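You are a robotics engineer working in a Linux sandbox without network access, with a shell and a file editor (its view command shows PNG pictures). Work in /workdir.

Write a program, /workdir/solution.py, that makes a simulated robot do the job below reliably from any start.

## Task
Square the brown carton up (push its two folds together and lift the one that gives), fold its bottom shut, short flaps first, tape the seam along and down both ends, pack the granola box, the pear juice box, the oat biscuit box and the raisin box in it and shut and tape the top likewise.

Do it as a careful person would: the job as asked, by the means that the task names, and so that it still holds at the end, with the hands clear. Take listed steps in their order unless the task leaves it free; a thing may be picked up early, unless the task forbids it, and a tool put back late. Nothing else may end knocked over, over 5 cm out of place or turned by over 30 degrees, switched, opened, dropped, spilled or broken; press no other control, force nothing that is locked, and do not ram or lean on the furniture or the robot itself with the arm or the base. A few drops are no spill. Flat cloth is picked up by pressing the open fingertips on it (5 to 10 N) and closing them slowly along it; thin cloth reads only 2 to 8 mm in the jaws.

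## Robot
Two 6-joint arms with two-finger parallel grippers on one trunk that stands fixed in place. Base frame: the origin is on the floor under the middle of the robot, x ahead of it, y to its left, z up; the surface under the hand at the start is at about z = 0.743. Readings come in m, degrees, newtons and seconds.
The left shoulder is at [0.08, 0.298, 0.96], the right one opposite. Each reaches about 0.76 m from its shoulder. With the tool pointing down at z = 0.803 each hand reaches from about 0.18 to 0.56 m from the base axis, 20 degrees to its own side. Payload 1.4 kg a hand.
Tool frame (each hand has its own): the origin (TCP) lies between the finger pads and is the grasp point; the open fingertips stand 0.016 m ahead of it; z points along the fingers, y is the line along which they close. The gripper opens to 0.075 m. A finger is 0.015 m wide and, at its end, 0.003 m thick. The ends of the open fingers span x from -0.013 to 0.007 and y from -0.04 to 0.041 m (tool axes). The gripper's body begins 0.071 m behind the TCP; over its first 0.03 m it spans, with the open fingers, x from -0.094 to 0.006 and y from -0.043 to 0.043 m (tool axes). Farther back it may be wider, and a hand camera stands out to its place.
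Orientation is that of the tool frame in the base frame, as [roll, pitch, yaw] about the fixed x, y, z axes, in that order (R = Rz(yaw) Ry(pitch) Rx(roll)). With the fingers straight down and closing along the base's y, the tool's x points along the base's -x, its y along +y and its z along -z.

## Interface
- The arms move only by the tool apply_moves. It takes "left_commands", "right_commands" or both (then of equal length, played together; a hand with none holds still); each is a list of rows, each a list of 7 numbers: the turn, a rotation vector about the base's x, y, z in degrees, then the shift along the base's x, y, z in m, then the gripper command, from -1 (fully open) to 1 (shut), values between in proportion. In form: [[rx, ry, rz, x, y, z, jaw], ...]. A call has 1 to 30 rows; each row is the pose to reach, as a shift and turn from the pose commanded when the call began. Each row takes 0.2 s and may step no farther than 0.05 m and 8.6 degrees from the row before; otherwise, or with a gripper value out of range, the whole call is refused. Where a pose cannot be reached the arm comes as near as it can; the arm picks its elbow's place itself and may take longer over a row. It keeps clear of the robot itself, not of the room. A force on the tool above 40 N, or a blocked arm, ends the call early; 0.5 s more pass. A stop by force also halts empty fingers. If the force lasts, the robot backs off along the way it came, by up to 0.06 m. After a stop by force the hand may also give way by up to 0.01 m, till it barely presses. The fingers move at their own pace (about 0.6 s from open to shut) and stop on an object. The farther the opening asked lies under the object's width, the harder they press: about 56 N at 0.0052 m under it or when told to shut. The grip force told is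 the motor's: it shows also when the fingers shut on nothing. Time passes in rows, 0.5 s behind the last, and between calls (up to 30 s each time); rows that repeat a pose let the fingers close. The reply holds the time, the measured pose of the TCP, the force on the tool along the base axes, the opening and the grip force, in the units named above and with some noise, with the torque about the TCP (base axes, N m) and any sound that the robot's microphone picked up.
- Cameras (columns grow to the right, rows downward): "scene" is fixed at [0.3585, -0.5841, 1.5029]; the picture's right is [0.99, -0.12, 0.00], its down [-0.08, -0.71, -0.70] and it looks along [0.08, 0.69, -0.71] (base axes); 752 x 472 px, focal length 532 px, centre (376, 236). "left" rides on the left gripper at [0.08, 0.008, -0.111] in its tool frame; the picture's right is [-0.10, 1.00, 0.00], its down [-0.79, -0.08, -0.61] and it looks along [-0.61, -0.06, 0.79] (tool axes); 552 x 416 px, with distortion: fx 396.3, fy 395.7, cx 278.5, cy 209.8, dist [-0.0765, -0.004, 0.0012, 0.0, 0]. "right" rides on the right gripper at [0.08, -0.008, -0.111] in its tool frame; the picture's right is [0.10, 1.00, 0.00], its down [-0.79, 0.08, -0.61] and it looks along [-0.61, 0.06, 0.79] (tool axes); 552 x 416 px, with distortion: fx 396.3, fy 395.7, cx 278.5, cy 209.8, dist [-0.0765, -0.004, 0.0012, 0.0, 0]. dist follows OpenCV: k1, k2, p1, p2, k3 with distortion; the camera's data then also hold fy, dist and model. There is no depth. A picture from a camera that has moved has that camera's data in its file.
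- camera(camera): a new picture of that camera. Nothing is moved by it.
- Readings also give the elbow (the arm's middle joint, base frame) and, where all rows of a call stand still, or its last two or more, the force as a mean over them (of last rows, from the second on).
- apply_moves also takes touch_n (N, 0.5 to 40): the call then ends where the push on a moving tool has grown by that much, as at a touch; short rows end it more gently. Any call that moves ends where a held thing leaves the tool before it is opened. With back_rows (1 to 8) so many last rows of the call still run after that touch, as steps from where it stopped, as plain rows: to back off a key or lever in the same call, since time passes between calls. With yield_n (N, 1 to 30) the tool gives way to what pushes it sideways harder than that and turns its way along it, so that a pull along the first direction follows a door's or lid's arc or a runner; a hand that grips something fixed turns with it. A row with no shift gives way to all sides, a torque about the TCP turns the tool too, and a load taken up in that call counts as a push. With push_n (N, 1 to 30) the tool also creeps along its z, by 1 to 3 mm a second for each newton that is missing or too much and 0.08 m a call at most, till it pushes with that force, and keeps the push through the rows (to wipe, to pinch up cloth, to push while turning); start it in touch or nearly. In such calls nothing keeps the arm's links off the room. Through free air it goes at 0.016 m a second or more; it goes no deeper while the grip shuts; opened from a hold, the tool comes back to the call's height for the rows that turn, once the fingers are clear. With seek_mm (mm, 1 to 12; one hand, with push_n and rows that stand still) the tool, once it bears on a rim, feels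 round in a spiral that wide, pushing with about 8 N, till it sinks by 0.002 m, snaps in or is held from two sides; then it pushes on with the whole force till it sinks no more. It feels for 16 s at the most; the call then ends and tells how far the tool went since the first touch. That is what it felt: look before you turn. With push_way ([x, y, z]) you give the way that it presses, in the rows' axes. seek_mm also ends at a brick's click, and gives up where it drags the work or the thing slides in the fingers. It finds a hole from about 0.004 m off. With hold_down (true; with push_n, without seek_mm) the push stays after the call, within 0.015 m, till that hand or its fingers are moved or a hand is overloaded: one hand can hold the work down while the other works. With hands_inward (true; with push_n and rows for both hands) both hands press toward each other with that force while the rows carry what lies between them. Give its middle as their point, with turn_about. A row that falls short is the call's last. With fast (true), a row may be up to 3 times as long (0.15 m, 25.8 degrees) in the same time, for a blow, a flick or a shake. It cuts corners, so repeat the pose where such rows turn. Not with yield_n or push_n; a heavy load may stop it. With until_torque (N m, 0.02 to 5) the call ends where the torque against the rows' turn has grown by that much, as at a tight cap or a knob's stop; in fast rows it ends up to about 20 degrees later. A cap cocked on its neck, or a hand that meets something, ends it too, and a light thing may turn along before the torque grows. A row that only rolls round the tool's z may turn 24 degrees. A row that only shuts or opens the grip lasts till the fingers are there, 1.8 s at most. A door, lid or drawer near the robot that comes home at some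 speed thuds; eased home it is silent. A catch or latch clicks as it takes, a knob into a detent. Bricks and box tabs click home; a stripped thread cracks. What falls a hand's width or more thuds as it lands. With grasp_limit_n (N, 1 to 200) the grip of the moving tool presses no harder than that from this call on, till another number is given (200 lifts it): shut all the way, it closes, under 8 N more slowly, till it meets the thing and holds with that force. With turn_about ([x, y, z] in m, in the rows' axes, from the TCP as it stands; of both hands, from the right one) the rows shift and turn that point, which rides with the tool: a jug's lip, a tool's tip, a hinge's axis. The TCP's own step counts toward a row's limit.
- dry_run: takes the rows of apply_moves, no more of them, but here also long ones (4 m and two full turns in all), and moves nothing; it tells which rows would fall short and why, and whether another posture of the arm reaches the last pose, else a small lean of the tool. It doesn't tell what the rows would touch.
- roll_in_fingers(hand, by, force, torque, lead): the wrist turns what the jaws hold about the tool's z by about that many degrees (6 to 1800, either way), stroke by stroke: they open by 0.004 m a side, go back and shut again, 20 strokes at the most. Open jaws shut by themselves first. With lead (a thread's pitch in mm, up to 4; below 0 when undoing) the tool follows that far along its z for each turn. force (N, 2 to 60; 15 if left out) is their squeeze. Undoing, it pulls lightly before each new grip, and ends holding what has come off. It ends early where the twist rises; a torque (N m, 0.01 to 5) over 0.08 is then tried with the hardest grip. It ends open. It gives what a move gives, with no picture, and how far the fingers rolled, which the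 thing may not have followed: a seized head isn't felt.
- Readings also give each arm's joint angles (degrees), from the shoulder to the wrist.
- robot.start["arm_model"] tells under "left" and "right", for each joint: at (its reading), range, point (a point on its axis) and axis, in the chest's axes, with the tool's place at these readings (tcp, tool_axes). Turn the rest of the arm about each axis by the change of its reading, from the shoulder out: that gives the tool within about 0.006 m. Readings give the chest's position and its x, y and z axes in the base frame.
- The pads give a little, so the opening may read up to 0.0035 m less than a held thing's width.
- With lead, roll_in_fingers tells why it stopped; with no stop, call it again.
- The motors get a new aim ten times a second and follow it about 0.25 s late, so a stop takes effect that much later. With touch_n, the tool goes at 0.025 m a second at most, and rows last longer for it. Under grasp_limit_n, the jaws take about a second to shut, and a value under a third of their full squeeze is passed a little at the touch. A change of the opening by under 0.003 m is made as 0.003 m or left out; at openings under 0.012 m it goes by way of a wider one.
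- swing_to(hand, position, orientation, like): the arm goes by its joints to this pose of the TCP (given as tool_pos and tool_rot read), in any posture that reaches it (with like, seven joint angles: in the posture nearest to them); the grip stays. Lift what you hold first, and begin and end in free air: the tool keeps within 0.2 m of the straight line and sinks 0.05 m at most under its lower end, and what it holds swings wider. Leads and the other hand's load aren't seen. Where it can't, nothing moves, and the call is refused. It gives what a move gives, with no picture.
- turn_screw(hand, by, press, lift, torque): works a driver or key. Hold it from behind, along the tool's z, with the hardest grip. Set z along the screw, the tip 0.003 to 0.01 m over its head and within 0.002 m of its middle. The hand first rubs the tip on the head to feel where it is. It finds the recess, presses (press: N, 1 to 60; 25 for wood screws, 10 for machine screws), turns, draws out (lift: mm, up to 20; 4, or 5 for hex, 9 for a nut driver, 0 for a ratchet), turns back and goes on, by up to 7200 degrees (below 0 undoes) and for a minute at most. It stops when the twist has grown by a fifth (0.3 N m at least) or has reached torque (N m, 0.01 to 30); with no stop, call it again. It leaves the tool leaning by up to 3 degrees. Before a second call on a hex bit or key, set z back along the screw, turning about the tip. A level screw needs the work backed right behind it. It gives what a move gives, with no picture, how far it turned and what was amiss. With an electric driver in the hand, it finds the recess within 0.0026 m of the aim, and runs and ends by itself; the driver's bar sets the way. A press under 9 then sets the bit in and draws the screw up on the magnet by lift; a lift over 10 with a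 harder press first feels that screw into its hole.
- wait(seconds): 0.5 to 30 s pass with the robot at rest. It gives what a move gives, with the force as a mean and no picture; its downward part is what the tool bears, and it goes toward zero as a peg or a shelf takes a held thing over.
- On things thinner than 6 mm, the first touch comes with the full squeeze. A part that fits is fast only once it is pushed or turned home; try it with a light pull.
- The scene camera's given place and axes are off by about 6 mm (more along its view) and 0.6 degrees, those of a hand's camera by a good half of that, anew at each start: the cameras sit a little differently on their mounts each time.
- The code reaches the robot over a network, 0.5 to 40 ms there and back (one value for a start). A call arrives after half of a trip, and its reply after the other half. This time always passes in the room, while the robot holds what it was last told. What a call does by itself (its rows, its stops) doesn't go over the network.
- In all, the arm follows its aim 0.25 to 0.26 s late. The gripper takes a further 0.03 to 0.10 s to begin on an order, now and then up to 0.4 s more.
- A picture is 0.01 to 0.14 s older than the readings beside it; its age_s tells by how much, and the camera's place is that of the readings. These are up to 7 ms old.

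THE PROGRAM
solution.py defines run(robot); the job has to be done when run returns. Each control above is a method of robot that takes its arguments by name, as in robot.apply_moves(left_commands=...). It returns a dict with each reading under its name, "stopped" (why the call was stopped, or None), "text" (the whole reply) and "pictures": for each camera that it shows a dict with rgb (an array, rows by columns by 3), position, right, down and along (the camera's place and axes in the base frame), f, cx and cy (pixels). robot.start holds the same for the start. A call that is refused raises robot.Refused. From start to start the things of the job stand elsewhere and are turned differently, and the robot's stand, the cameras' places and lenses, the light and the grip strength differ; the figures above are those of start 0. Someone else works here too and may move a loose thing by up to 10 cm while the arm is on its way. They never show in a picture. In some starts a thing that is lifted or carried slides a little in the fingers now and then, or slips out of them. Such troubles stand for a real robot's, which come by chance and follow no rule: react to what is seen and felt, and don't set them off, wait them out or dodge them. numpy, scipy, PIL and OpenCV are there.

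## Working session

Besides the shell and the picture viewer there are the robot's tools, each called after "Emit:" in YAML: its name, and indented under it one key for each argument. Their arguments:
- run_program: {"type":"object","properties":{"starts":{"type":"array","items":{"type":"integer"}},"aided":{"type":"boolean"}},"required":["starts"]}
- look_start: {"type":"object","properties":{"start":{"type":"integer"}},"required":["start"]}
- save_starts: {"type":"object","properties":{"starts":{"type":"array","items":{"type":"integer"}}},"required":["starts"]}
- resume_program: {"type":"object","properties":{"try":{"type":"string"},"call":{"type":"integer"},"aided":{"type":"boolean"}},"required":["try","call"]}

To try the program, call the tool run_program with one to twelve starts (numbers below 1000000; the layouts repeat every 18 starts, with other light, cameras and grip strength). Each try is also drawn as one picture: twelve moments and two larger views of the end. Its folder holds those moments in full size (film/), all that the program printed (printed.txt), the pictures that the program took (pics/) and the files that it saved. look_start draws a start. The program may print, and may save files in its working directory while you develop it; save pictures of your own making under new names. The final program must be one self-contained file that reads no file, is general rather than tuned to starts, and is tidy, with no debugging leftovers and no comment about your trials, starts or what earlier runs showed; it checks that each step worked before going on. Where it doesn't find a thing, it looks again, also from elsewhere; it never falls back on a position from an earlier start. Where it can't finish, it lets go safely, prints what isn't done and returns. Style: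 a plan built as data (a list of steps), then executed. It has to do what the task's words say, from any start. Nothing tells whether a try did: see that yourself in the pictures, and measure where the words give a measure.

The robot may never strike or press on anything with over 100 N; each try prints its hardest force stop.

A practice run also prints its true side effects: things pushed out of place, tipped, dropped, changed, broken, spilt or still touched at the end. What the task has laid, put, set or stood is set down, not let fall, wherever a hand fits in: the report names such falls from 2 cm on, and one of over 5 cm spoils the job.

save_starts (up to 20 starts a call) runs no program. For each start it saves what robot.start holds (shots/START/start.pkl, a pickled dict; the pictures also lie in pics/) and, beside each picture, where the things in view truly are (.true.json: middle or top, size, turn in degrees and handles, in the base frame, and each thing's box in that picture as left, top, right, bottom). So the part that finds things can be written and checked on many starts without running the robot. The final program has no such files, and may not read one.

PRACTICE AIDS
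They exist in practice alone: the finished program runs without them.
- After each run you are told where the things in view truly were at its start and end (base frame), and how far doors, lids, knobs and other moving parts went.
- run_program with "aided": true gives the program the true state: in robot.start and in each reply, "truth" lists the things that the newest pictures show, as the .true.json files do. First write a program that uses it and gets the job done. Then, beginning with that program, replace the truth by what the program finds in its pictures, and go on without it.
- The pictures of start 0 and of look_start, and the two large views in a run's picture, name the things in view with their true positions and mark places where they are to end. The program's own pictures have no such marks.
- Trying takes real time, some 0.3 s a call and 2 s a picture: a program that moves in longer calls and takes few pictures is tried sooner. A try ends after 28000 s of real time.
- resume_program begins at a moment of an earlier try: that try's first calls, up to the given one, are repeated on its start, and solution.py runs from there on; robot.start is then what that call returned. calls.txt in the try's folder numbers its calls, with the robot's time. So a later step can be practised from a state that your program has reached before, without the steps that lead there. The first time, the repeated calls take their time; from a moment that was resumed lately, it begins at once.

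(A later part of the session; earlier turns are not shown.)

```bash
cd /workdir && cat src/i_fold.py
```

```text
# ---------------------------------------------------------------- folding the flaps

TAPING_PLACE = (0.45, -0.15, 48)


def against_flap(carton, name, tool, angle, radius=0.074, force=0.0, gap=0.0):
    """A tool's aim on a flap that stands at an angle; the tool's own p shifts it along the crease."""
    spot, normal = carton.on_flap(name, angle, radius)
    return tool.shifted(spot + (0.002 + gap) * normal, -force * normal)


def fold_against(bench, hand, name, tool, brace, until=56):
    """Fold a flap, pushing harder where it sticks, while the other hand takes up the push at the aim `brace`."""
    robot, carton, other = bench.robot, bench.carton, OTHER[hand]
    crease, outward = carton.on_flap(name, 0, 0)
    angle, radius, force, slid = carton.flaps[name], 0.069, 4.5, ZERO
    for _ in range(15):
        aim = against_flap(carton, name, tool, angle + 10 + angle / 12, radius, force)
        robot.move(step=0.008, **{hand: aim.shifted(slid, aim.force), other: replace(brace, force=brace.force - aim.force * LEVEL)})
        slid = ((robot.place(other) - brace.p) @ outward) * outward
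        tip = robot.place(hand) - crease - slid
        gained = angle_of(tip[2], -tip @ outward) - angle
        angle, force = angle + gained, np.clip(force + (8 - gained) / 4, 4, 11)
        radius = np.clip(radius + 0.7 * (0.071 - math.hypot(tip[2], tip @ outward)), 0.054, 0.08)
        peek(bench, 'scene', 'left'); tips(bench, angle, force, radius * 1000)
        if angle > until:
            bench.carton = carton.moved(slid).folded(**{name: until - 6.0})
            return bench.carton
    raise Failed(f'the {name} flap does not fold')


def astride(carton, hand, roll=20):
    """An open hand astride the near long flap, so that its inner finger meets a short flap."""
    side = SIDE[hand]
    return Aim(-0.033 * carton.R[:, 0], carton.R @ slant(-68 * side, 27, -roll * side),
               point=vec(-0.003, side * (FULL_OPENING / 2 + 0.002), 0.014))


def against_short_flaps(carton, roll, *where, **how):
    return {hand: against_flap(carton, hand, astride(carton, hand, roll), *where, **how) for hand in SIDE}


def room_for_short_flaps(bench, carton):
    stages = [against_short_flaps(carton, *mark) for mark in ((20, 0, 0.074, 0, 0.04), (20, 0, 0, 0, 0.012), (20, 80), (28, 54, 0.057),
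                                                             (35, 108, 0.05), (85, 114, 0.05), (85, 95, 0.05))]
    stages[-1] = each(stages[-1], lambda aim: aim.shifted(-0.1 * aim.R[:, 2]))
    return min(bench.robot.comfort(hand, [(stage[hand], bench.surroundings()) for stage in stages], FULL_OPENING)[0] for hand in SIDE)


def break_crease(bench, hand):
    """Fold a short flap for the first time; that takes a push which would slide the carton if it were not braced."""
    robot, other = bench.robot, OTHER[hand]

    def at(side, *where, **how):
        return against_flap(bench.carton, side, astride(bench.carton, side), *where, **how)

    robot.move(step=0.015, **{hand: at(hand, bench.carton.flaps[hand], gap=0.012), other: at(other, 0, 0, gap=0.01)})
    robot.settle(*SIDE)
    fold_against(bench, hand, hand, astride(bench.carton, hand), at(other, 0, 0), until=38)
    robot.move(step=0.015, rest=0, **{hand: at(hand, 0, gap=0.012), other: at(other, 0, 0, gap=0.012)})


def fold_short_flaps(bench):
    """Fold both short flaps in; then roll the hands, so that the near long flap comes over and keeps them down."""
    bring_carton(bench, (0.43, -0.06, 0), room_for_short_flaps)
    robot = bench.robot
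    robot.travel(bench.obstacles(), FULL_OPENING, **against_short_flaps(bench.carton, 20, 0, gap=0.04))
    for hand in SIDE:
        if bench.carton.flaps[hand] < 18:
            break_crease(bench, hand)
    both = functools.partial(against_short_flaps, bench.carton)
    robot.move(rest=0, **both(20, 0, 0.07, gap=0.012))
    peek(bench, 'scene', 'left')
    robot.follow([both(20 + angle / 7, angle, 0.068 - angle / 6000, min(5, angle / 8)) for angle in range(18, 109, 18)], step=0.01)
    peek(bench, 'scene', 'left'); tips(bench)
    robot.follow([both(roll, angle, 0.049, 7) for roll, angle in ((50, 108), (70, 110), (85, 114))], step=0.01, turn=5)
    robot.grip(left=0.04, right=0.04)
    robot.wait(2.5)
    peek(bench, 'scene', 'left', 'right')
    robot.grip(left=FULL_OPENING, right=FULL_OPENING)
    robot.follow([both(85, 95, 0.05), each(both(85, 95, 0.05), lambda aim: aim.shifted(-0.1 * aim.R[:, 2]))], step=0.012)
    bench.carton = bench.carton.folded(left=86.0, right=86.0, near=28.0)
    bench.look((0.015, 5, 2, 10), flaps=WALLS)
    if min(bench.carton.flaps[hand] for hand in SIDE) < 70:
        raise Failed('the short flaps do not stay down')


def long_flap_tools(bench, carton):
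    """The room to spare and each hand's posture: shut left fingertips on the far side, open right ones on the near.

    The upper right finger pushes the near flap down, and the lower one ends up in front of the near wall.
    """
    swivel, dip, roll = combinations(range(-75, 76, 15), range(15, 66, 10), range(-90, 91, 30))
    aside, steep = combinations(range(-20, 21, 10), (52, 58, 64))
    choices = {'left': (Aim(ZERO, slant(carton.yaw + 180 + swivel, dip, roll)), np.abs(swivel) + np.abs(dip - 35)),
               'right': (Aim(ZERO, slant(carton.yaw + aside, steep, 90), point=TIP + 0.039 * EY), np.abs(aside) + np.abs(steep - 58))}
    tools, least, other = {}, 1.0, None
    for hand, name in (('right', 'near'), ('left', 'far')):
        candidates, awkward = choices[hand]
        tests = [(against_flap(carton, name, candidates, angle, radius),
                  bench.surroundings() + carton.folded(near=angle, far=angle).blocks(), other)
                 for angle, radius in ((0, 0.0 if hand == 'left' else 0.074), (0, 0.074), (50, 0.074), (90, 0.06))]
        spare = bench.robot.comfort(hand, tests, FULL_OPENING * (hand == 'right'))
        best = np.argmax(np.minimum(spare, 1.5 * ENOUGH) - awkward / 30000)
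        tools[hand], least, other = candidates[best], min(least, spare[best]), bench.robot.arms[hand].joints(tests[-1][0][best])[0]
    return least, tools


def room_to_close(bench, carton):
    spare = room_to_tape(bench, carton)
    return spare if spare < 0 else min(spare, long_flap_tools(bench, carton)[0])


def fold_long_flaps(bench):
    """Fold the near long flap, which keeps the short ones out of the way of the far one; then crease both."""
    bring_carton(bench, TAPING_PLACE, room_to_close)
    robot, carton = bench.robot, bench.carton
    tools = long_flap_tools(bench, carton)[1]

    def near(*where, **how):
        return against_flap(bench.carton, 'near', tools['right'], *where, **how)

    def far(*where, **how):
        return against_flap(bench.carton, 'far', tools['left'], *where, **how)

    robot.grip(left=0.0, right=FULL_OPENING)
    robot.travel(bench.obstacles(), left=far(0, 0, gap=0.03), right=near(carton.flaps['near'], gap=0.03))
    robot.move(step=0.012, left=far(0, 0, gap=0.01), right=near(carton.flaps['near'], gap=0.012))
    robot.settle(*SIDE)
    fold_against(bench, 'right', 'near', tools['right'], far(0, 0))
    robot.move(step=0.008, rest=0, right=near(90, 0.056, 10), left=far(0, 0, gap=0.006))
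    robot.move(step=0.015, right=near(90, 0.064, 10), left=[far(0, 0.02, gap=0.015), far(carton.flaps['far'], gap=0.012)])
    robot.settle('left')
    peek(bench, 'scene', 'left'); tips(bench)
    fold_against(bench, 'left', 'far', tools['left'], robot.aim('right'))
    robot.move(step=0.008, rest=15, left=far(90, 0.066, 9), right=near(90, 0.06, 9))
    peek(bench, 'scene', 'left', 'right'); tips(bench)
    robot.relax(*SIDE)
    robot.follow([{'left': far(angle, 0.068), 'right': near(angle, 0.058)} for angle in range(90, 10, -15)])
    bench.carton = bench.carton.folded(left=88.0, right=88.0)
    bench.look((0.015, 5, 2, 8), flaps=LONG_FLAPS)
```

```bash
cd /workdir && cat src/b_arm.py
```

```text
# ---------------------------------------------------------------- the arms

SIDE = {'left': 1.0, 'right': -1.0}
OTHER = {'left': 'right', 'right': 'left'}
ARM_BASE = {hand: vec(0.06, 0.3 * side, 0.96) for hand, side in SIDE.items()}
UPPER_ARM, FOREARM, FOREARM_BEND, WRIST = 0.264, 0.2523, 13.76, 0.074
WRIST_TO_TCP = vec(0.044, 0, 0.1665)
Q_MIN, Q_MAX = vec(-148, -88, 20, -88, -88, -118), vec(173, 118, 175, 88, 88, 118)
SWEEP = vec(8, 7, 6, 4, 3, 2) / 1000               # about how far the hand goes per degree of a joint
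STIFFNESS = vec(80, 80, 80, 10, 10, 10)            # N m per radian
FULL_OPENING = 0.075
TIP = vec(-0.003, 0, 0.016)                        # between the fingertips, in the tool frame
CAMERA = vec(0.08, 0, -0.111)
TRUNK = Block(vec(-0.05, 0, 0.766), np.eye(3), vec(0.416, 0.86, 0.216))


def joint_places(hand, q):
    """Shoulder, elbow, both wrist joints and the tool's axes for joint angles q."""
    azimuth, lift, bend, flex, yaw, roll = np.moveaxis(q, -1, 0)
    pitch = lift + bend + flex
    pitches = vec(90, lift, lift + bend - FOREARM_BEND, pitch)[..., None]
    links = (sin(pitches) * direction(azimuth)[..., None, :] + cos(pitches) * UP)
    places = ARM_BASE[hand] + np.cumsum(links * [[0.02], [UPPER_ARM], [FOREARM], [WRIST]], axis=-2)
    return *np.moveaxis(places, -2, 0), Rz(azimuth) @ Ry(pitch) @ Rx(yaw) @ Rz(roll)


def forward(hand, q):
    *_, knuckle, R = joint_places(hand, q)
    return knuckle + R @ WRIST_TO_TCP, R


def inverse(hand, p, R):
    """Joint angles for a tool pose, and how many degrees they stay inside their range."""
    c = p - R @ WRIST_TO_TCP - ARM_BASE[hand]
    azimuth = heading(c)
    M = Rz(-azimuth) @ R
    yaw = -np.degrees(np.arcsin(np.clip(M[..., 1, 2], -1, 1)))
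    pitch = (angle_of(M[..., 2, 2], M[..., 0, 2]) + 30) % 360 - 30
    out, up = norm(c * LEVEL) - 0.02 - WRIST * sin(pitch), c[..., 2] - WRIST * cos(pitch)
    span = np.hypot(out, up)
    bend = np.degrees(np.arccos(np.clip((span ** 2 - UPPER_ARM ** 2 - FOREARM ** 2) / (2 * UPPER_ARM * FOREARM), -1, 1)))
    shoulder = angle_of(up, out) - angle_of(UPPER_ARM + FOREARM * cos(bend), FOREARM * sin(bend))
    elbow = bend + FOREARM_BEND
    q = vec(azimuth, shoulder, elbow, pitch - shoulder - elbow, yaw, angle_of(M[..., 1, 1], M[..., 1, 0]))
    return q, np.minimum(np.minimum(q - Q_MIN, Q_MAX - q).min(axis=-1), (UPPER_ARM + FOREARM - span) * 600)


def lean_for(hand, q, force, point):
    """How far the soft joints must be aimed past q to exert a force at a point of the tool."""
    shoulder, elbow, wrist, knuckle, R = joint_places(hand, q)
    at = knuckle + R @ (WRIST_TO_TCP + point)
    across = Rz(q[0])[:, 1]
    axes = np.array([UP, across, across, across, R @ Rz(-q[5])[:, 0], R[:, 2]])
    places = np.array([ARM_BASE[hand], shoulder, elbow, wrist, knuckle, knuckle])
    return np.degrees(np.cross(axes, at - places) @ force / STIFFNESS)


def friction(q):
    """The degrees by which each joint trails; the shoulder trails more as the arm reaches out."""
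    return vec(0.35, 0.88 + 0.95 * sin(q[1]), 0.95, 0.75, 0.6, 0.5)


def hand_balls(opening):
    """Balls that cover the hand and its camera: x, y, z in the tool frame, radius, and leeway for touching."""
    half = opening / 2
    paired = np.array([(-0.003, half + 0.001, 0.009, 0.007, 0.03), (-0.010, half + 0.003, -0.012, 0.012, 0.014),
                       (-0.020, 0.7 * half + 0.008, -0.038, 0.020, 0.007),
                       (-0.016, 0.021, -0.082, 0.024, 0), (-0.071, 0.021, -0.086, 0.024, 0)])
    single = [(-0.044, 0, -0.125, 0.036, 0), (0.082, 0, -0.122, 0.027, 0), (0.03, 0, -0.13, 0.014, 0)]
    return np.vstack([paired, paired * (1, -1, 1, 1, 1), single])


@dataclass
class Aim:
    """Where a point of the tool is to be, how the tool is turned and what force it exerts there."""
    p: np.ndarray
    R: np.ndarray
    force: np.ndarray = field(default_factory=ZERO.copy)
    point: np.ndarray = field(default_factory=TIP.copy)

    @property
    def tcp(self):
        return self.p - self.R @ self.point

    def __getitem__(self, index):
        return replace(self, p=self.p[index] if self.p.ndim > 1 else self.p,
                       R=self.R[index] if self.R.ndim > 2 else self.R)

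    def shifted(self, by, force=ZERO):
        return replace(self, p=self.p + by, force=force)

    def toward(self, goal, share):
        start = self.tcp + self.R @ goal.point
        return Aim(start + (goal.p - start) * share, from_rotvec(to_rotvec(goal.R @ self.R.T) * share) @ self.R,
                   self.force + (goal.force - self.force) * share, goal.point)

    def rows_to(self, goal, step, turn):
        shift, angle = norm(goal.p - self.tcp - self.R @ goal.point), norm(to_rotvec(goal.R @ self.R.T))
        return max(1, math.ceil(max(shift / step, angle / turn, norm(goal.force - self.force) / 4) - 1e-6))


class Arm:
    """What is known of one arm: its aim, its last command and what it carries."""

    def __init__(self, hand):
        self.hand = hand
        self.opening = FULL_OPENING
        self.twist = np.eye(3)                     # from the tool's axes as read to the real ones
        self.aim = self.q = self.command = self.drag = self.trim = None
        self.weight = self.weight_at = self.load_balls = None
        self.carry()

    def start_from(self, p, R):
        self.command, self.aim = Aim(p, R, point=ZERO), Aim(p, R @ self.twist, point=ZERO)
        self.q = inverse(self.hand, p, R)[0]
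        self.drag, self.trim = np.zeros(6), np.zeros(6)

    def carry(self, weight=0.0, weight_at=ZERO, balls=()):
        self.weight, self.weight_at, self.load_balls = weight, weight_at, np.reshape(balls, (-1, 5))

    def balls(self, q, opening=None):
        """Centres, radii and leeways of the balls that cover the hand, its load and, last, the arm's links."""
        tool = np.vstack([hand_balls(self.opening if opening is None else opening), self.load_balls])
        shoulder, elbow, wrist, knuckle, R = joint_places(self.hand, q)
        motor = knuckle - 0.068 * (R @ Rz(-q[..., 5]))[..., 0]
        links = [motor, knuckle, *(wrist + (elbow - wrist) * k for k in (0, 0.25, 0.5, 0.75, 1)),
                 *(elbow + (shoulder - elbow) * k for k in (0.3, 0.6))]
        on_tool = knuckle[..., None, :] + (tool[:, :3] @ self.twist.T + WRIST_TO_TCP) @ np.swapaxes(R, -1, -2)
        return (np.concatenate([on_tool, np.stack(links, axis=-2)], axis=-2),
                np.r_[tool[:, 3], 0.04, 0.04, 0.045, 0.04, 0.04, 0.045, 0.055, 0.045, 0.045], np.r_[tool[:, 4], np.zeros(9)])

    def joints(self, aim):
        return inverse(self.hand, aim.tcp, aim.R @ self.twist.T)

    def aim_at(self, q):
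        p, R = forward(self.hand, q)
        return Aim(p, R @ self.twist, point=ZERO)

    def solve(self, aim):
        """Joint angles for an aim; at the end of the arm's reach the tool may lean a little."""
        def miss(angles):
            got = self.aim_at(angles)
            return np.r_[(got.p + got.R @ aim.point - aim.p) / 0.004, to_rotvec(got.R @ aim.R.T) / 15]

        q, slack = self.joints(aim)
        if slack < 2:
            low, high = Q_MIN + vec(2, 2, 12, 2, 2, 2), Q_MAX - 2
            q = optimize.least_squares(miss, np.clip(q, low + 0.01, high - 0.01), bounds=(low, high), max_nfev=20).x
            if norm(miss(q)) > 1:
                raise Failed(f'the {self.hand} hand cannot reach {aim.p.round(3)}')
        return q

    def commands(self, path, joints):
        """Poses to command so that the soft, sticky joints follow a path of aims."""
        result = []
        for aim, q, ahead in zip(path, joints, joints[1:] + joints[-1:]):
            self.drag = np.clip(self.drag + 6 * (q - self.q), -friction(q), friction(q))
            self.aim, self.q = aim, q
            lean = lean_for(self.hand, q, aim.force, aim.point) + lean_for(self.hand, q, self.weight * UP, self.weight_at)
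            lead = (ahead - q) * (0, 0, 0, 0.6, 0.6, 0.6)
            target = np.clip(q + self.drag + self.trim + lean + lead, Q_MIN + 1, Q_MAX - 1)
            self.command = Aim(*forward(self.hand, target), point=ZERO)
            result.append(self.command)
        return result


class Robot:
    """Moves both arms along lines, with forces, and round obstacles."""

    def __init__(self, api):
        self.api = api
        self.reply = api.start
        self.heard = ''
        self.random = np.random.default_rng(0)
        self.arms = {hand: Arm(hand) for hand in SIDE}
        for hand, arm in self.arms.items():
            arm.start_from(*self.reading(hand))

    def reading(self, hand):
        R = Rotation.from_euler('xyz', self.reply[hand + '_tool_rot'], degrees=True).as_matrix()
        return vec(*self.reply[hand + '_tool_pos']), R

    def place(self, hand):
        """Where the aimed point of a tool has got to."""
        (p, R), arm = self.reading(hand), self.arms[hand]
        return p + R @ arm.twist @ arm.aim.point

    def aim(self, hand):
        return self.arms[hand].aim

    def opening(self, hand):
        return self.reply[hand + '_opening']

    def picture(self, camera):
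        return self.api.camera(camera=camera)['pictures'][camera]

    def play(self, paths, rest=1, **options):
        """Follow one aim a row with each hand in paths; raises Failed where the robot stops short."""
        count = max(map(len, paths.values())) + rest
        paths = {hand: path + path[-1:] * (count - len(path)) for hand, path in paths.items()}
        joints = {hand: [self.arms[hand].solve(aim) for aim in path] for hand, path in paths.items()}
        marks = {hand: [self.arms[hand].command] + self.arms[hand].commands(paths[hand], joints[hand]) for hand in paths}
        rows = {hand: [] for hand in paths}
        for i in range(count):
            parts = max(m[i].rows_to(m[i + 1], 0.048, 8.4) for m in marks.values())
            for hand, m in marks.items():
                rows[hand] += [m[i].toward(m[i + 1], (k + 1) / parts) for k in range(parts)]
        for first in range(0, max(map(len, rows.values())), 30):
            call = {}
            for hand in paths:
                origin = rows[hand][first - 1] if first else marks[hand][0]
                jaw = 1 - 2 * self.arms[hand].opening / FULL_OPENING
                call[hand + '_commands'] = [np.r_[to_rotvec(row.R @ origin.R.T), row.p - origin.p, jaw].tolist()
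                                            for row in rows[hand][first:first + 30]]
            self.reply = self.api.apply_moves(**call, **options)
            self.heard += ''.join(line for line in self.reply['text'].splitlines() if 'heard' in line)
            if self.reply['stopped'] or 'out of reach' in self.reply['text']:
                reason = self.reply['stopped'] or 'a pose was out of reach'
                self.take_bearings()
                raise Failed(f'the arms stopped short: {reason}')

    def take_bearings(self):
        """After a stop, make the measured poses the commanded ones."""
        for hand, arm in self.arms.items():
            arm.start_from(*self.reading(hand))
            try:
                self.reply = self.api.swing_to(hand=hand, position=self.reply[hand + '_tool_pos'],
                                               orientation=self.reply[hand + '_tool_rot'])
            except self.api.Refused:
                pass

    def move(self, step=0.035, turn=7.0, rest=1, **routes):
        """Go on straight lines through one aim or a list of aims per hand; the hands keep in step."""
        routes = {hand: [self.aim(hand)] + (r if isinstance(r, list) else [r]) for hand, r in routes.items()}
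        legs = max(map(len, routes.values()))
        routes = {hand: r + r[-1:] * (legs - len(r)) for hand, r in routes.items()}
        paths = {hand: [] for hand in routes}
        for i in range(legs - 1):
            count = max(r[i].rows_to(r[i + 1], step, turn) for r in routes.values())
            for hand, r in routes.items():
                paths[hand] += [r[i].toward(r[i + 1], (k + 1) / count) for k in range(count)]
        self.play(paths, rest)

    def follow(self, stages, **pace):
        """Move through a list of stages, each with one aim per hand."""
        self.move(**pace, **{hand: [stage[hand] for stage in stages] for hand in stages[0]})

    def grip(self, limit=200, **openings):
        for hand, opening in openings.items():
            self.arms[hand].opening = opening
        self.play({hand: [self.aim(hand)] for hand in openings}, rest=3, grasp_limit_n=limit)

    def wait(self, seconds):
        self.reply = self.api.wait(seconds=seconds)

    def stiffen(self, *hands, gain=0.6):
        """From now on, make up for part of what the joints miss of their aim."""
        for hand in hands:
            arm, most = self.arms[hand], vec(2, 2, 2, 6, 6, 3)
            miss = arm.q - inverse(hand, *self.reading(hand))[0]
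            arm.trim = np.clip(arm.trim + gain * miss * (miss * arm.drag > 0), -most, most)
            arm.drag = np.clip(arm.drag + 4 * miss, -friction(arm.q), friction(arm.q))

    def relax(self, *hands):
        for hand in hands:
            self.arms[hand].trim = np.zeros(6)

    def settle(self, *hands):
        """Bring tools that hang in free air right to their aims."""
        self.stiffen(*hands, gain=0.9)
        self.play({hand: [self.aim(hand)] for hand in hands})

    def apart(self, left, right):
        """The least distance between the arms, for joint angles of both."""
        (a, a_radii, _), (b, b_radii, _) = self.arms['left'].balls(left), self.arms['right'].balls(right)
        return np.min(norm(a[..., None, :] - b[..., None, :, :]) - b_radii - a_radii[:, None], axis=(-1, -2))

    def room(self, hand, q, obstacles, other=None, opening=None, touching=False):
        """An arm's least distance from the obstacles, the robot's body and the other arm at angles `other`."""
        centres, radii, leeway = self.arms[hand].balls(q, opening)
        foot = Block(ARM_BASE[hand] - 0.03 * UP, np.eye(3), vec(0.13, 0.13, 0.16))
        gaps = [block.distance(centres) - radii + leeway * (touching and block.touchable) for block in [TRUNK, *obstacles]]
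        gap = np.minimum(np.min(gaps, axis=(0, -1)), (foot.distance(centres) - radii)[..., :-6].min(axis=-1))
        return gap if other is None else np.minimum(gap, self.apart(**{hand: q, OTHER[hand]: other}) - 0.01)

    def comfort(self, hand, stages, opening=None):
        """How much room and reach candidates have to spare; a stage is (aims, obstacles[, the other arm's angles])."""
        solved = [self.arms[hand].joints(stage[0]) for stage in stages]
        spare = np.atleast_1d(0.002 * np.min(np.broadcast_arrays(*[slack for _, slack in solved]), axis=0))
        for (q, _), (_, *around) in zip(solved, stages):
            fit = spare > 0
            q = np.broadcast_to(q, (len(spare), 6))[fit]
            spare[fit] = np.minimum(spare[fit], self.room(hand, q, *around, opening=opening, touching=True))
        return spare

    def route(self, hand, goal, obstacles, other, clearance=0.025):
        """Joint angles that lead to the goal with room to spare, by way of up to two corners."""
        start = self.arms[hand].q
        at_start, at_goal = self.room(hand, np.array([start, goal]), obstacles, other) - 0.003

        def clear(a, b):
            q = np.linspace(a, b, int(norm((b - a) * SWEEP) / 0.015) + 2)
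            needed = np.minimum(at_start + 0.1 * norm((q - start) * SWEEP), at_goal + 0.1 * norm((q - goal) * SWEEP))
            return np.all(self.room(hand, q, obstacles, other) >= np.minimum(needed, clearance))

        if clear(start, goal):
            return [start, goal]
        scatter = self.random.normal(0, (0.6, 0.6, 0.7, 1, 1, 1), (1200, 6)) * np.linspace(8, 70, 1200)[:, None]
        corners = np.clip(start + (goal - start) * self.random.uniform(size=(1200, 1)) + scatter,
                          Q_MIN + (50, 30, 18, 4, 4, 4), Q_MAX - (80, 20, 14, 4, 4, 4))
        from_start, from_goal = [], [goal]
        for q in corners[self.room(hand, corners, obstacles, other) > clearance]:
            if clear(start, q):
                from_start.append(q)
                for corner in from_goal[:8]:
                    if clear(q, corner):
                        return [start, q, corner, goal]
            elif clear(q, goal):
                from_goal.append(q)
                for corner in from_start[:8]:
                    if clear(corner, q):
                        return [start, corner, q, goal]
        raise Failed(f'the {hand} arm finds no free way')

    def travel(self, obstacles, opening=None, pace=1.0, **goals):
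        """Go to aims through free air: both hands at once where they stay apart, else in the order given."""
        ends, ways = {hand: arm.q for hand, arm in self.arms.items()}, {}
        for hand, goal in goals.items():
            arm = self.arms[hand]
            final = arm.opening if opening is None else opening
            arm.opening, ends[hand] = max(arm.opening, final), arm.solve(goal)
            corners = self.route(hand, ends[hand], obstacles, ends[OTHER[hand]])
            arm.opening = final
            counts = np.ceil(np.max(np.abs(np.diff(corners, axis=0)) / (5, 6, 7, 7, 7, 8), axis=1) / pace).astype(int)
            ways[hand] = np.vstack([np.linspace(a, b, n, endpoint=False) for a, b, n in zip(corners, corners[1:], counts)]
                                   + [ends[hand]])
        self.relax(*goals)
        rows = np.arange(max(map(len, ways.values())))
        at_once = len(ways) < 2 or self.apart(**{h: q[np.minimum(rows, len(q) - 1)] for h, q in ways.items()}).min() > 0.04
        paths = {hand: [self.arms[hand].aim_at(q) for q in way[1:-1]] + [goals[hand]] for hand, way in ways.items()}
        for group in [paths] if at_once else [{hand: path} for hand, path in paths.items()]:
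            self.play(group)
```

```bash
cd /workdir && cat src/e_carton.py src/f_bench.py
```

```text
# ---------------------------------------------------------------- the carton

WALLS = {'near': 180, 'far': 0, 'left': 90, 'right': -90}       # where each wall faces, in the carton's axes
LONG_FLAPS = ('near', 'far')
FOLDED_FLAT = -88.0


@dataclass
class Carton:
    """The carton's own x runs across it, y along its seam and z toward the end that is being closed."""
    place: np.ndarray             # on the table, under the middle of its body
    yaw: float = 0.0              # 0 with the seam running from the robot's right to its left
    tip: float = -90.0            # 0 with that end up, -90 with it toward the robot, -180 with it down
    skew: float = FOLDED_FLAT     # 0 when it is square
    based: bool = False           # whether the other end is taped shut
    flaps: dict = field(default_factory=lambda: dict.fromkeys(WALLS, 0.0))     # 0 open, 90 shut

    @property
    def flat(self):
        return self.skew < -80

    @property
    def R(self):
        return Rz(self.yaw) @ Ry(self.tip)

    @property
    def centre(self):
        below = HEIGHT / 2 + (CARD / 2 if self.based and self.tip >= -90 else FLAP)
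        across = WIDTH / 2 * cos(self.skew) + CARD / 2
        return self.place + UP * (below * abs(cos(self.tip)) + across * abs(sin(self.tip)))

    def at(self, x, y, z):
        return self.centre + turned(self.R, vec(x, y, z))

    def moved(self, by):
        return replace(self, place=self.place + by)

    def folded(self, **angles):
        return replace(self, flaps={**self.flaps, **angles})

    def shut(self):
        return self.folded(**dict.fromkeys(WALLS, 90.0))

    def toward(self, goal, shift, turn):
        return replace(self, place=self.place + (goal.place - self.place) * shift,
                       yaw=self.yaw + (goal.yaw - self.yaw) * turn, tip=self.tip + (goal.tip - self.tip) * turn)

    def wall(self, name):
        """In the carton's axes: a wall's middle, its normal, half its breadth, and the way to its upper crease."""
        if name in LONG_FLAPS:
            side = cos(WALLS[name])
            return side * WIDTH / 2 * Rz(self.skew)[:, 0], side * EX, LENGTH / 2 * EY, HEIGHT / 2 * UP
        along, out, _ = Rz(self.skew).T
        return SIDE[name] * LENGTH / 2 * EY, SIDE[name] * out, WIDTH / 2 * along, (HEIGHT / 2 - CARD) * UP

    def on_flap(self, name, angle, radius, along=0.0):
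        """A point on the outside of a flap that stands at an angle, and the flap's normal."""
        middle, out, half, up = self.wall(name)
        normal = out * cos(angle) + UP * sin(angle)
        local = middle + up + unit(half) * along + (UP * cos(angle) - out * sin(angle)) * radius + normal * CARD / 2
        return self.centre + self.R @ local, self.R @ normal

    def panels(self):
        """For each wall: itself, its flap at the end being closed, and its other flap."""
        parts = []
        for name, angle in self.flaps.items():
            middle, out, half, up = self.wall(name)
            crease = half - 0.003 * unit(half)
            parts += [panel(middle - half - up, 2 * half, 2 * up),
                      panel(middle - crease + up, 2 * crease, FLAP * (UP * cos(angle) - out * sin(angle))),
                      panel(middle - crease - up, 2 * crease, -FLAP * (out if self.based else UP))]
        return self.centre + np.array(parts) @ self.R.T

    def blocks(self, solid=True):
        if self.flat:
            return [replace(Thing(FLAT, self.place, self.yaw - 90).blocks()[0], touchable=True)]
        blocks = [Block(self.centre, self.R, vec(WIDTH * cos(self.skew), LENGTH, HEIGHT), True)] if solid else []
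        for a, b, c, d in self.panels():
            x, y = unit(b - a), unit(d - a)
            blocks.append(Block((a + c) / 2, np.array([x, y, np.cross(x, y)]).T, vec(norm(b - a), norm(d - a), CARD), True))
        return blocks

    def half_extent(self):
        """Half the size of its footprint, across and along the seam."""
        across = HEIGHT / 2 + FLAP if self.tip == -90 else WIDTH / 2
        return vec(across, LENGTH / 2 + WIDTH / 2 * abs(sin(self.skew)), 0)

    def footprint(self):
        return Block(self.place, Rz(self.yaw), 2 * self.half_extent() + UP)

    def outline(self):
        x, y = combinations(np.linspace(-1, 1, 7), np.linspace(-1, 1, 11))
        return self.place + turned(Rz(self.yaw), vec(x, y, 0) * self.half_extent())

    def fitted(self, views, doubt, view_doubt):
        """The carton moved and folded to where its edges are seen; doubt is for place, yaw, skew and flaps."""
        def changed(x):
            return replace(self, place=self.place + x[:3], yaw=self.yaw + x[3], skew=self.skew + x[4],
                           flaps={name: angle + by for (name, angle), by in zip(self.flaps.items(), x[5:])})

        place, yaw, skew, flaps = doubt
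        fit = fit_model(views, lambda x: changed(x).panels(), np.zeros(9), [place, place, 0.002, yaw, skew] + [flaps] * 4,
                        view_doubt, lambda tones: looks_like('card', tones))
        return changed(fit.values), fit


# ---------------------------------------------------------------- the bench: what is where

NOMINAL_TABLE = 0.74
CAMERAS = ('left', 'right', 'scene')
SURVEY_AZIMUTHS = [(50, 45), (20, 15), (-10, -20), (-35, -55), (-60, -85), (-42, 30)]


class Bench:
    """The robot, its eyes and what they have found."""

    def __init__(self, api):
        self.robot, self.eyes = Robot(api), Eyes()
        self.things, self.table, self.carton, self.gun_home = {}, None, None, None
        self.z = NOMINAL_TABLE
        self.held = {}                             # for a thing in the jaws: the hand and its grasp
        self.packed = {}                           # the boxes in the carton, in the carton's axes

    def imagined(self, *boxes):
        """A copy to try things out on, with no boxes on the table but those given."""
        bench = copy.copy(self)
        bench.robot = copy.copy(self.robot)
        bench.robot.arms = {hand: copy.copy(arm) for hand, arm in self.robot.arms.items()}
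        bench.things = {thing.name: thing for thing in (*self.things.values(), *boxes)
                        if thing.name not in BOXES or any(thing is box for box in boxes)}
        return bench

    def loose_boxes(self):
        return sorted((self.things[name] for name in BOXES if name in self.things),
                      key=lambda box: norm(box.place - ARM_BASE['left']))

    def from_edge(self, points):
        """How far inside the table's outline points lie."""
        return np.min(self.table.size[:2] / 2 - np.abs((points - self.table.centre) @ self.table.R)[..., :2], axis=-1)

    def free_round(self, carton, on_table=True):
        """How far a carton stays from the things on the table and from toppling off it."""
        feet = carton.place + turned(Rz(carton.yaw), direction(np.arange(0, 360, 90)) * vec(0.07, carton.half_extent()[1], 0))
        return min(self.from_edge(feet).min() + 0.01 if on_table else 1.0,
                   distance_to(self.surroundings()[1:], carton.outline() + 0.02 * UP).min())

    def surroundings(self, *without):
        """Blocks for the table and the things on it, apart from the carton."""
        top = Block(vec(0.5, 0, self.z - 0.25), np.eye(3), vec(3, 3, 0.5), touchable=True)
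        return [top] + [block for name, thing in self.things.items() if name not in without for block in thing.blocks()]

    def obstacles(self, *without):
        return self.surroundings(*without) + (self.carton.blocks() if self.carton else [])

    def view(self, camera):
        robot = self.robot
        balls = [np.c_[arm.balls(arm.q)[:2]] for hand, arm in robot.arms.items() if hand != camera]
        opening = robot.opening(camera) if camera in SIDE else 0.0
        return self.eyes.adjust(View(camera, robot.picture(camera), opening, np.vstack(balls)))

    def trust_camera(self, hand, error):
        """A hand's camera is off because the hand is: from now on, aim the hand accordingly."""
        camera_axes = np.array([[-0.10, -0.79, -0.61], [1.0, -0.08, -0.06], [0.0, -0.61, 0.79]])
        mirror = vec(1, SIDE[hand], 1)[:, None] * vec(SIDE[hand], 1, 1)
        self.robot.arms[hand].twist = from_rotvec(camera_axes * mirror @ error[:3])

    def lookout(self, hand, target, aside=0.0):
        """A pose high above the table from which a hand's camera sees the target past its fingers."""
        azimuth = heading(target - ARM_BASE[hand]) + aside
        aims = self.robot.arms[hand].aim_at(vec(azimuth, -15, np.arange(72, 114, 3), 85, 0, 0))
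        sight = unit(target - aims.p - aims.R @ CAMERA)
        return aims[np.argmax(np.sum(sight * (aims.R @ vec(-0.48, 0, 0.88)), axis=-1))]

    def resting(self, hand):
        return self.lookout(hand, vec(0.45, 0.45 * SIDE[hand], self.z))

    def facing(self, hand, target, normal):
        """A pose from which a hand's camera sees a surface as squarely as it can."""
        azimuth, dip, roll, distance = combinations(range(-180, 180, 20), range(20, 81, 15), range(-180, 180, 45), (0.22, 0.3))
        sight = slant(azimuth, dip, roll)
        aims = Aim(target - distance[:, None] * sight[..., 2], sight @ Ry(30), point=CAMERA)
        spare = self.robot.comfort(hand, [(aims, self.obstacles(), self.robot.arms[OTHER[hand]].q)], FULL_OPENING)
        return aims[np.argmax(np.minimum(spare, 0.055) - 0.03 * np.maximum(sight[..., 2] @ normal, -0.7) - np.abs(roll) / 30000)]

    def tour(self, obstacles):
        """Pictures of the whole table, each time from slightly different places."""
        robot, views, aside = self.robot, [], self.robot.random.uniform(-5, 5)
        for azimuths in SURVEY_AZIMUTHS:
            robot.travel(obstacles, 0.0, **{hand: robot.arms[hand].aim_at(vec(azimuth + aside, -8, 103, 85, 0, 0))
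                                            for hand, azimuth in zip(SIDE, azimuths)})
            views += [self.view(hand) for hand in SIDE] + [self.view('scene') for _ in range(azimuths[1] in (45, -85))]
        return views

    def survey(self):
        """Look the whole table over, and learn how the cameras and the hands are off."""
        self.eyes = Eyes()
        things, self.table = self.eyes.survey(self.tour(self.obstacles()), self.z)
        missing = [name for name in (FLAT, GUN, *BOXES) if name not in things]
        if missing:
            raise Failed(f'not found: {", ".join(missing)}')
        flat = things.pop(FLAT)
        self.things, self.z, self.gun_home = things, flat.place[2], things[GUN]
        self.carton = Carton(flat.place, wrap(flat.yaw + 90))
        for hand in SIDE:
            self.trust_camera(hand, self.eyes.error[hand])

    def fit_carton(self, views, guess, doubt):
        if not guess.flat:
            return guess.fitted(views, doubt, self.eyes.doubt(views))
        (flat,), fit = self.eyes.fit_things(views, [Thing(FLAT, guess.place, guess.yaw - 90)], doubt[:2])
        return replace(guess, place=flat.place, yaw=flat.yaw + 90), fit

    def glance(self, doubt, guesses=None, flaps=()):
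        """Find the carton in pictures taken from where the hands are; the flaps named may stand at any angle."""
        def best(*attempts):
            results.extend(self.fit_carton(views, *attempt) for attempt in attempts)
            return max(results, key=lambda result: result[1].evidence * result[1].support)

        views, results = [self.view(camera) for camera in CAMERAS], []
        guesses = guesses or [self.carton]
        carton, fit = best(*((guess, doubt) for guess in guesses))
        if fit.support < (0.6 if carton.flat else 0.45):
            carton, fit = best(*((replace(guesses[0], place=guesses[0].place + vec(x, y, 0), yaw=guesses[0].yaw + turn),
                                  (0.025, 10, *doubt[2:]))
                                 for x, y, turn in itertools.product((-0.07, 0, 0.07), (-0.07, 0, 0.07), (-20, 0, 20))))
        for name in flaps:
            carton, fit = best(*((carton.folded(**{name: angle}), (0.004, 1, 1, 5)) for angle in np.arange(-15.0, 91, 15)))
        if fit.support < 0.38:
            raise Failed('the carton does not look as expected')
        self.carton = replace(carton, place=carton.place * LEVEL + self.z * UP)
        for view, error in zip(views, fit.errors):
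            view.correct(error)
        return views, fit

    def look(self, doubt=(0.02, 6, 2, 6), guesses=None, flaps=()):
        """Draw both hands back and find the carton."""
        self.robot.travel(self.obstacles(), FULL_OPENING, **{hand: self.lookout(hand, self.carton.centre) for hand in SIDE})
        return self.glance(doubt, guesses, flaps)

    def spot(self, name, views):
        """Whether a thing is found in some pictures."""
        known = self.things[name]
        for view in views:
            view.ignore(self.carton.panels()[:0 if self.carton.flat else None])
        thing = self.eyes.locate(views, name, self.z, known)
        if thing:
            self.things[name] = Thing(name, thing.place * LEVEL + self.z * UP,
                                      known.yaw + wrap(thing.yaw - known.yaw, 360 if name == GUN else 180))
        print('   spot', name, errs_of(self))
        return thing is not None

    def search(self, name):
        """Look for a thing all over the table."""
        if not self.spot(name, self.tour(self.obstacles(name))):
            raise Failed(f'the {name} is not found')

    def find(self, name, hand):
        """Find a thing from where a hand is; where it is not in sight, search for it."""
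        if not self.spot(name, [self.view(hand), self.view('scene')]):
            self.search(name)
            raise Failed(f'the {name} was not where it had been')
        return self.things[name]
```

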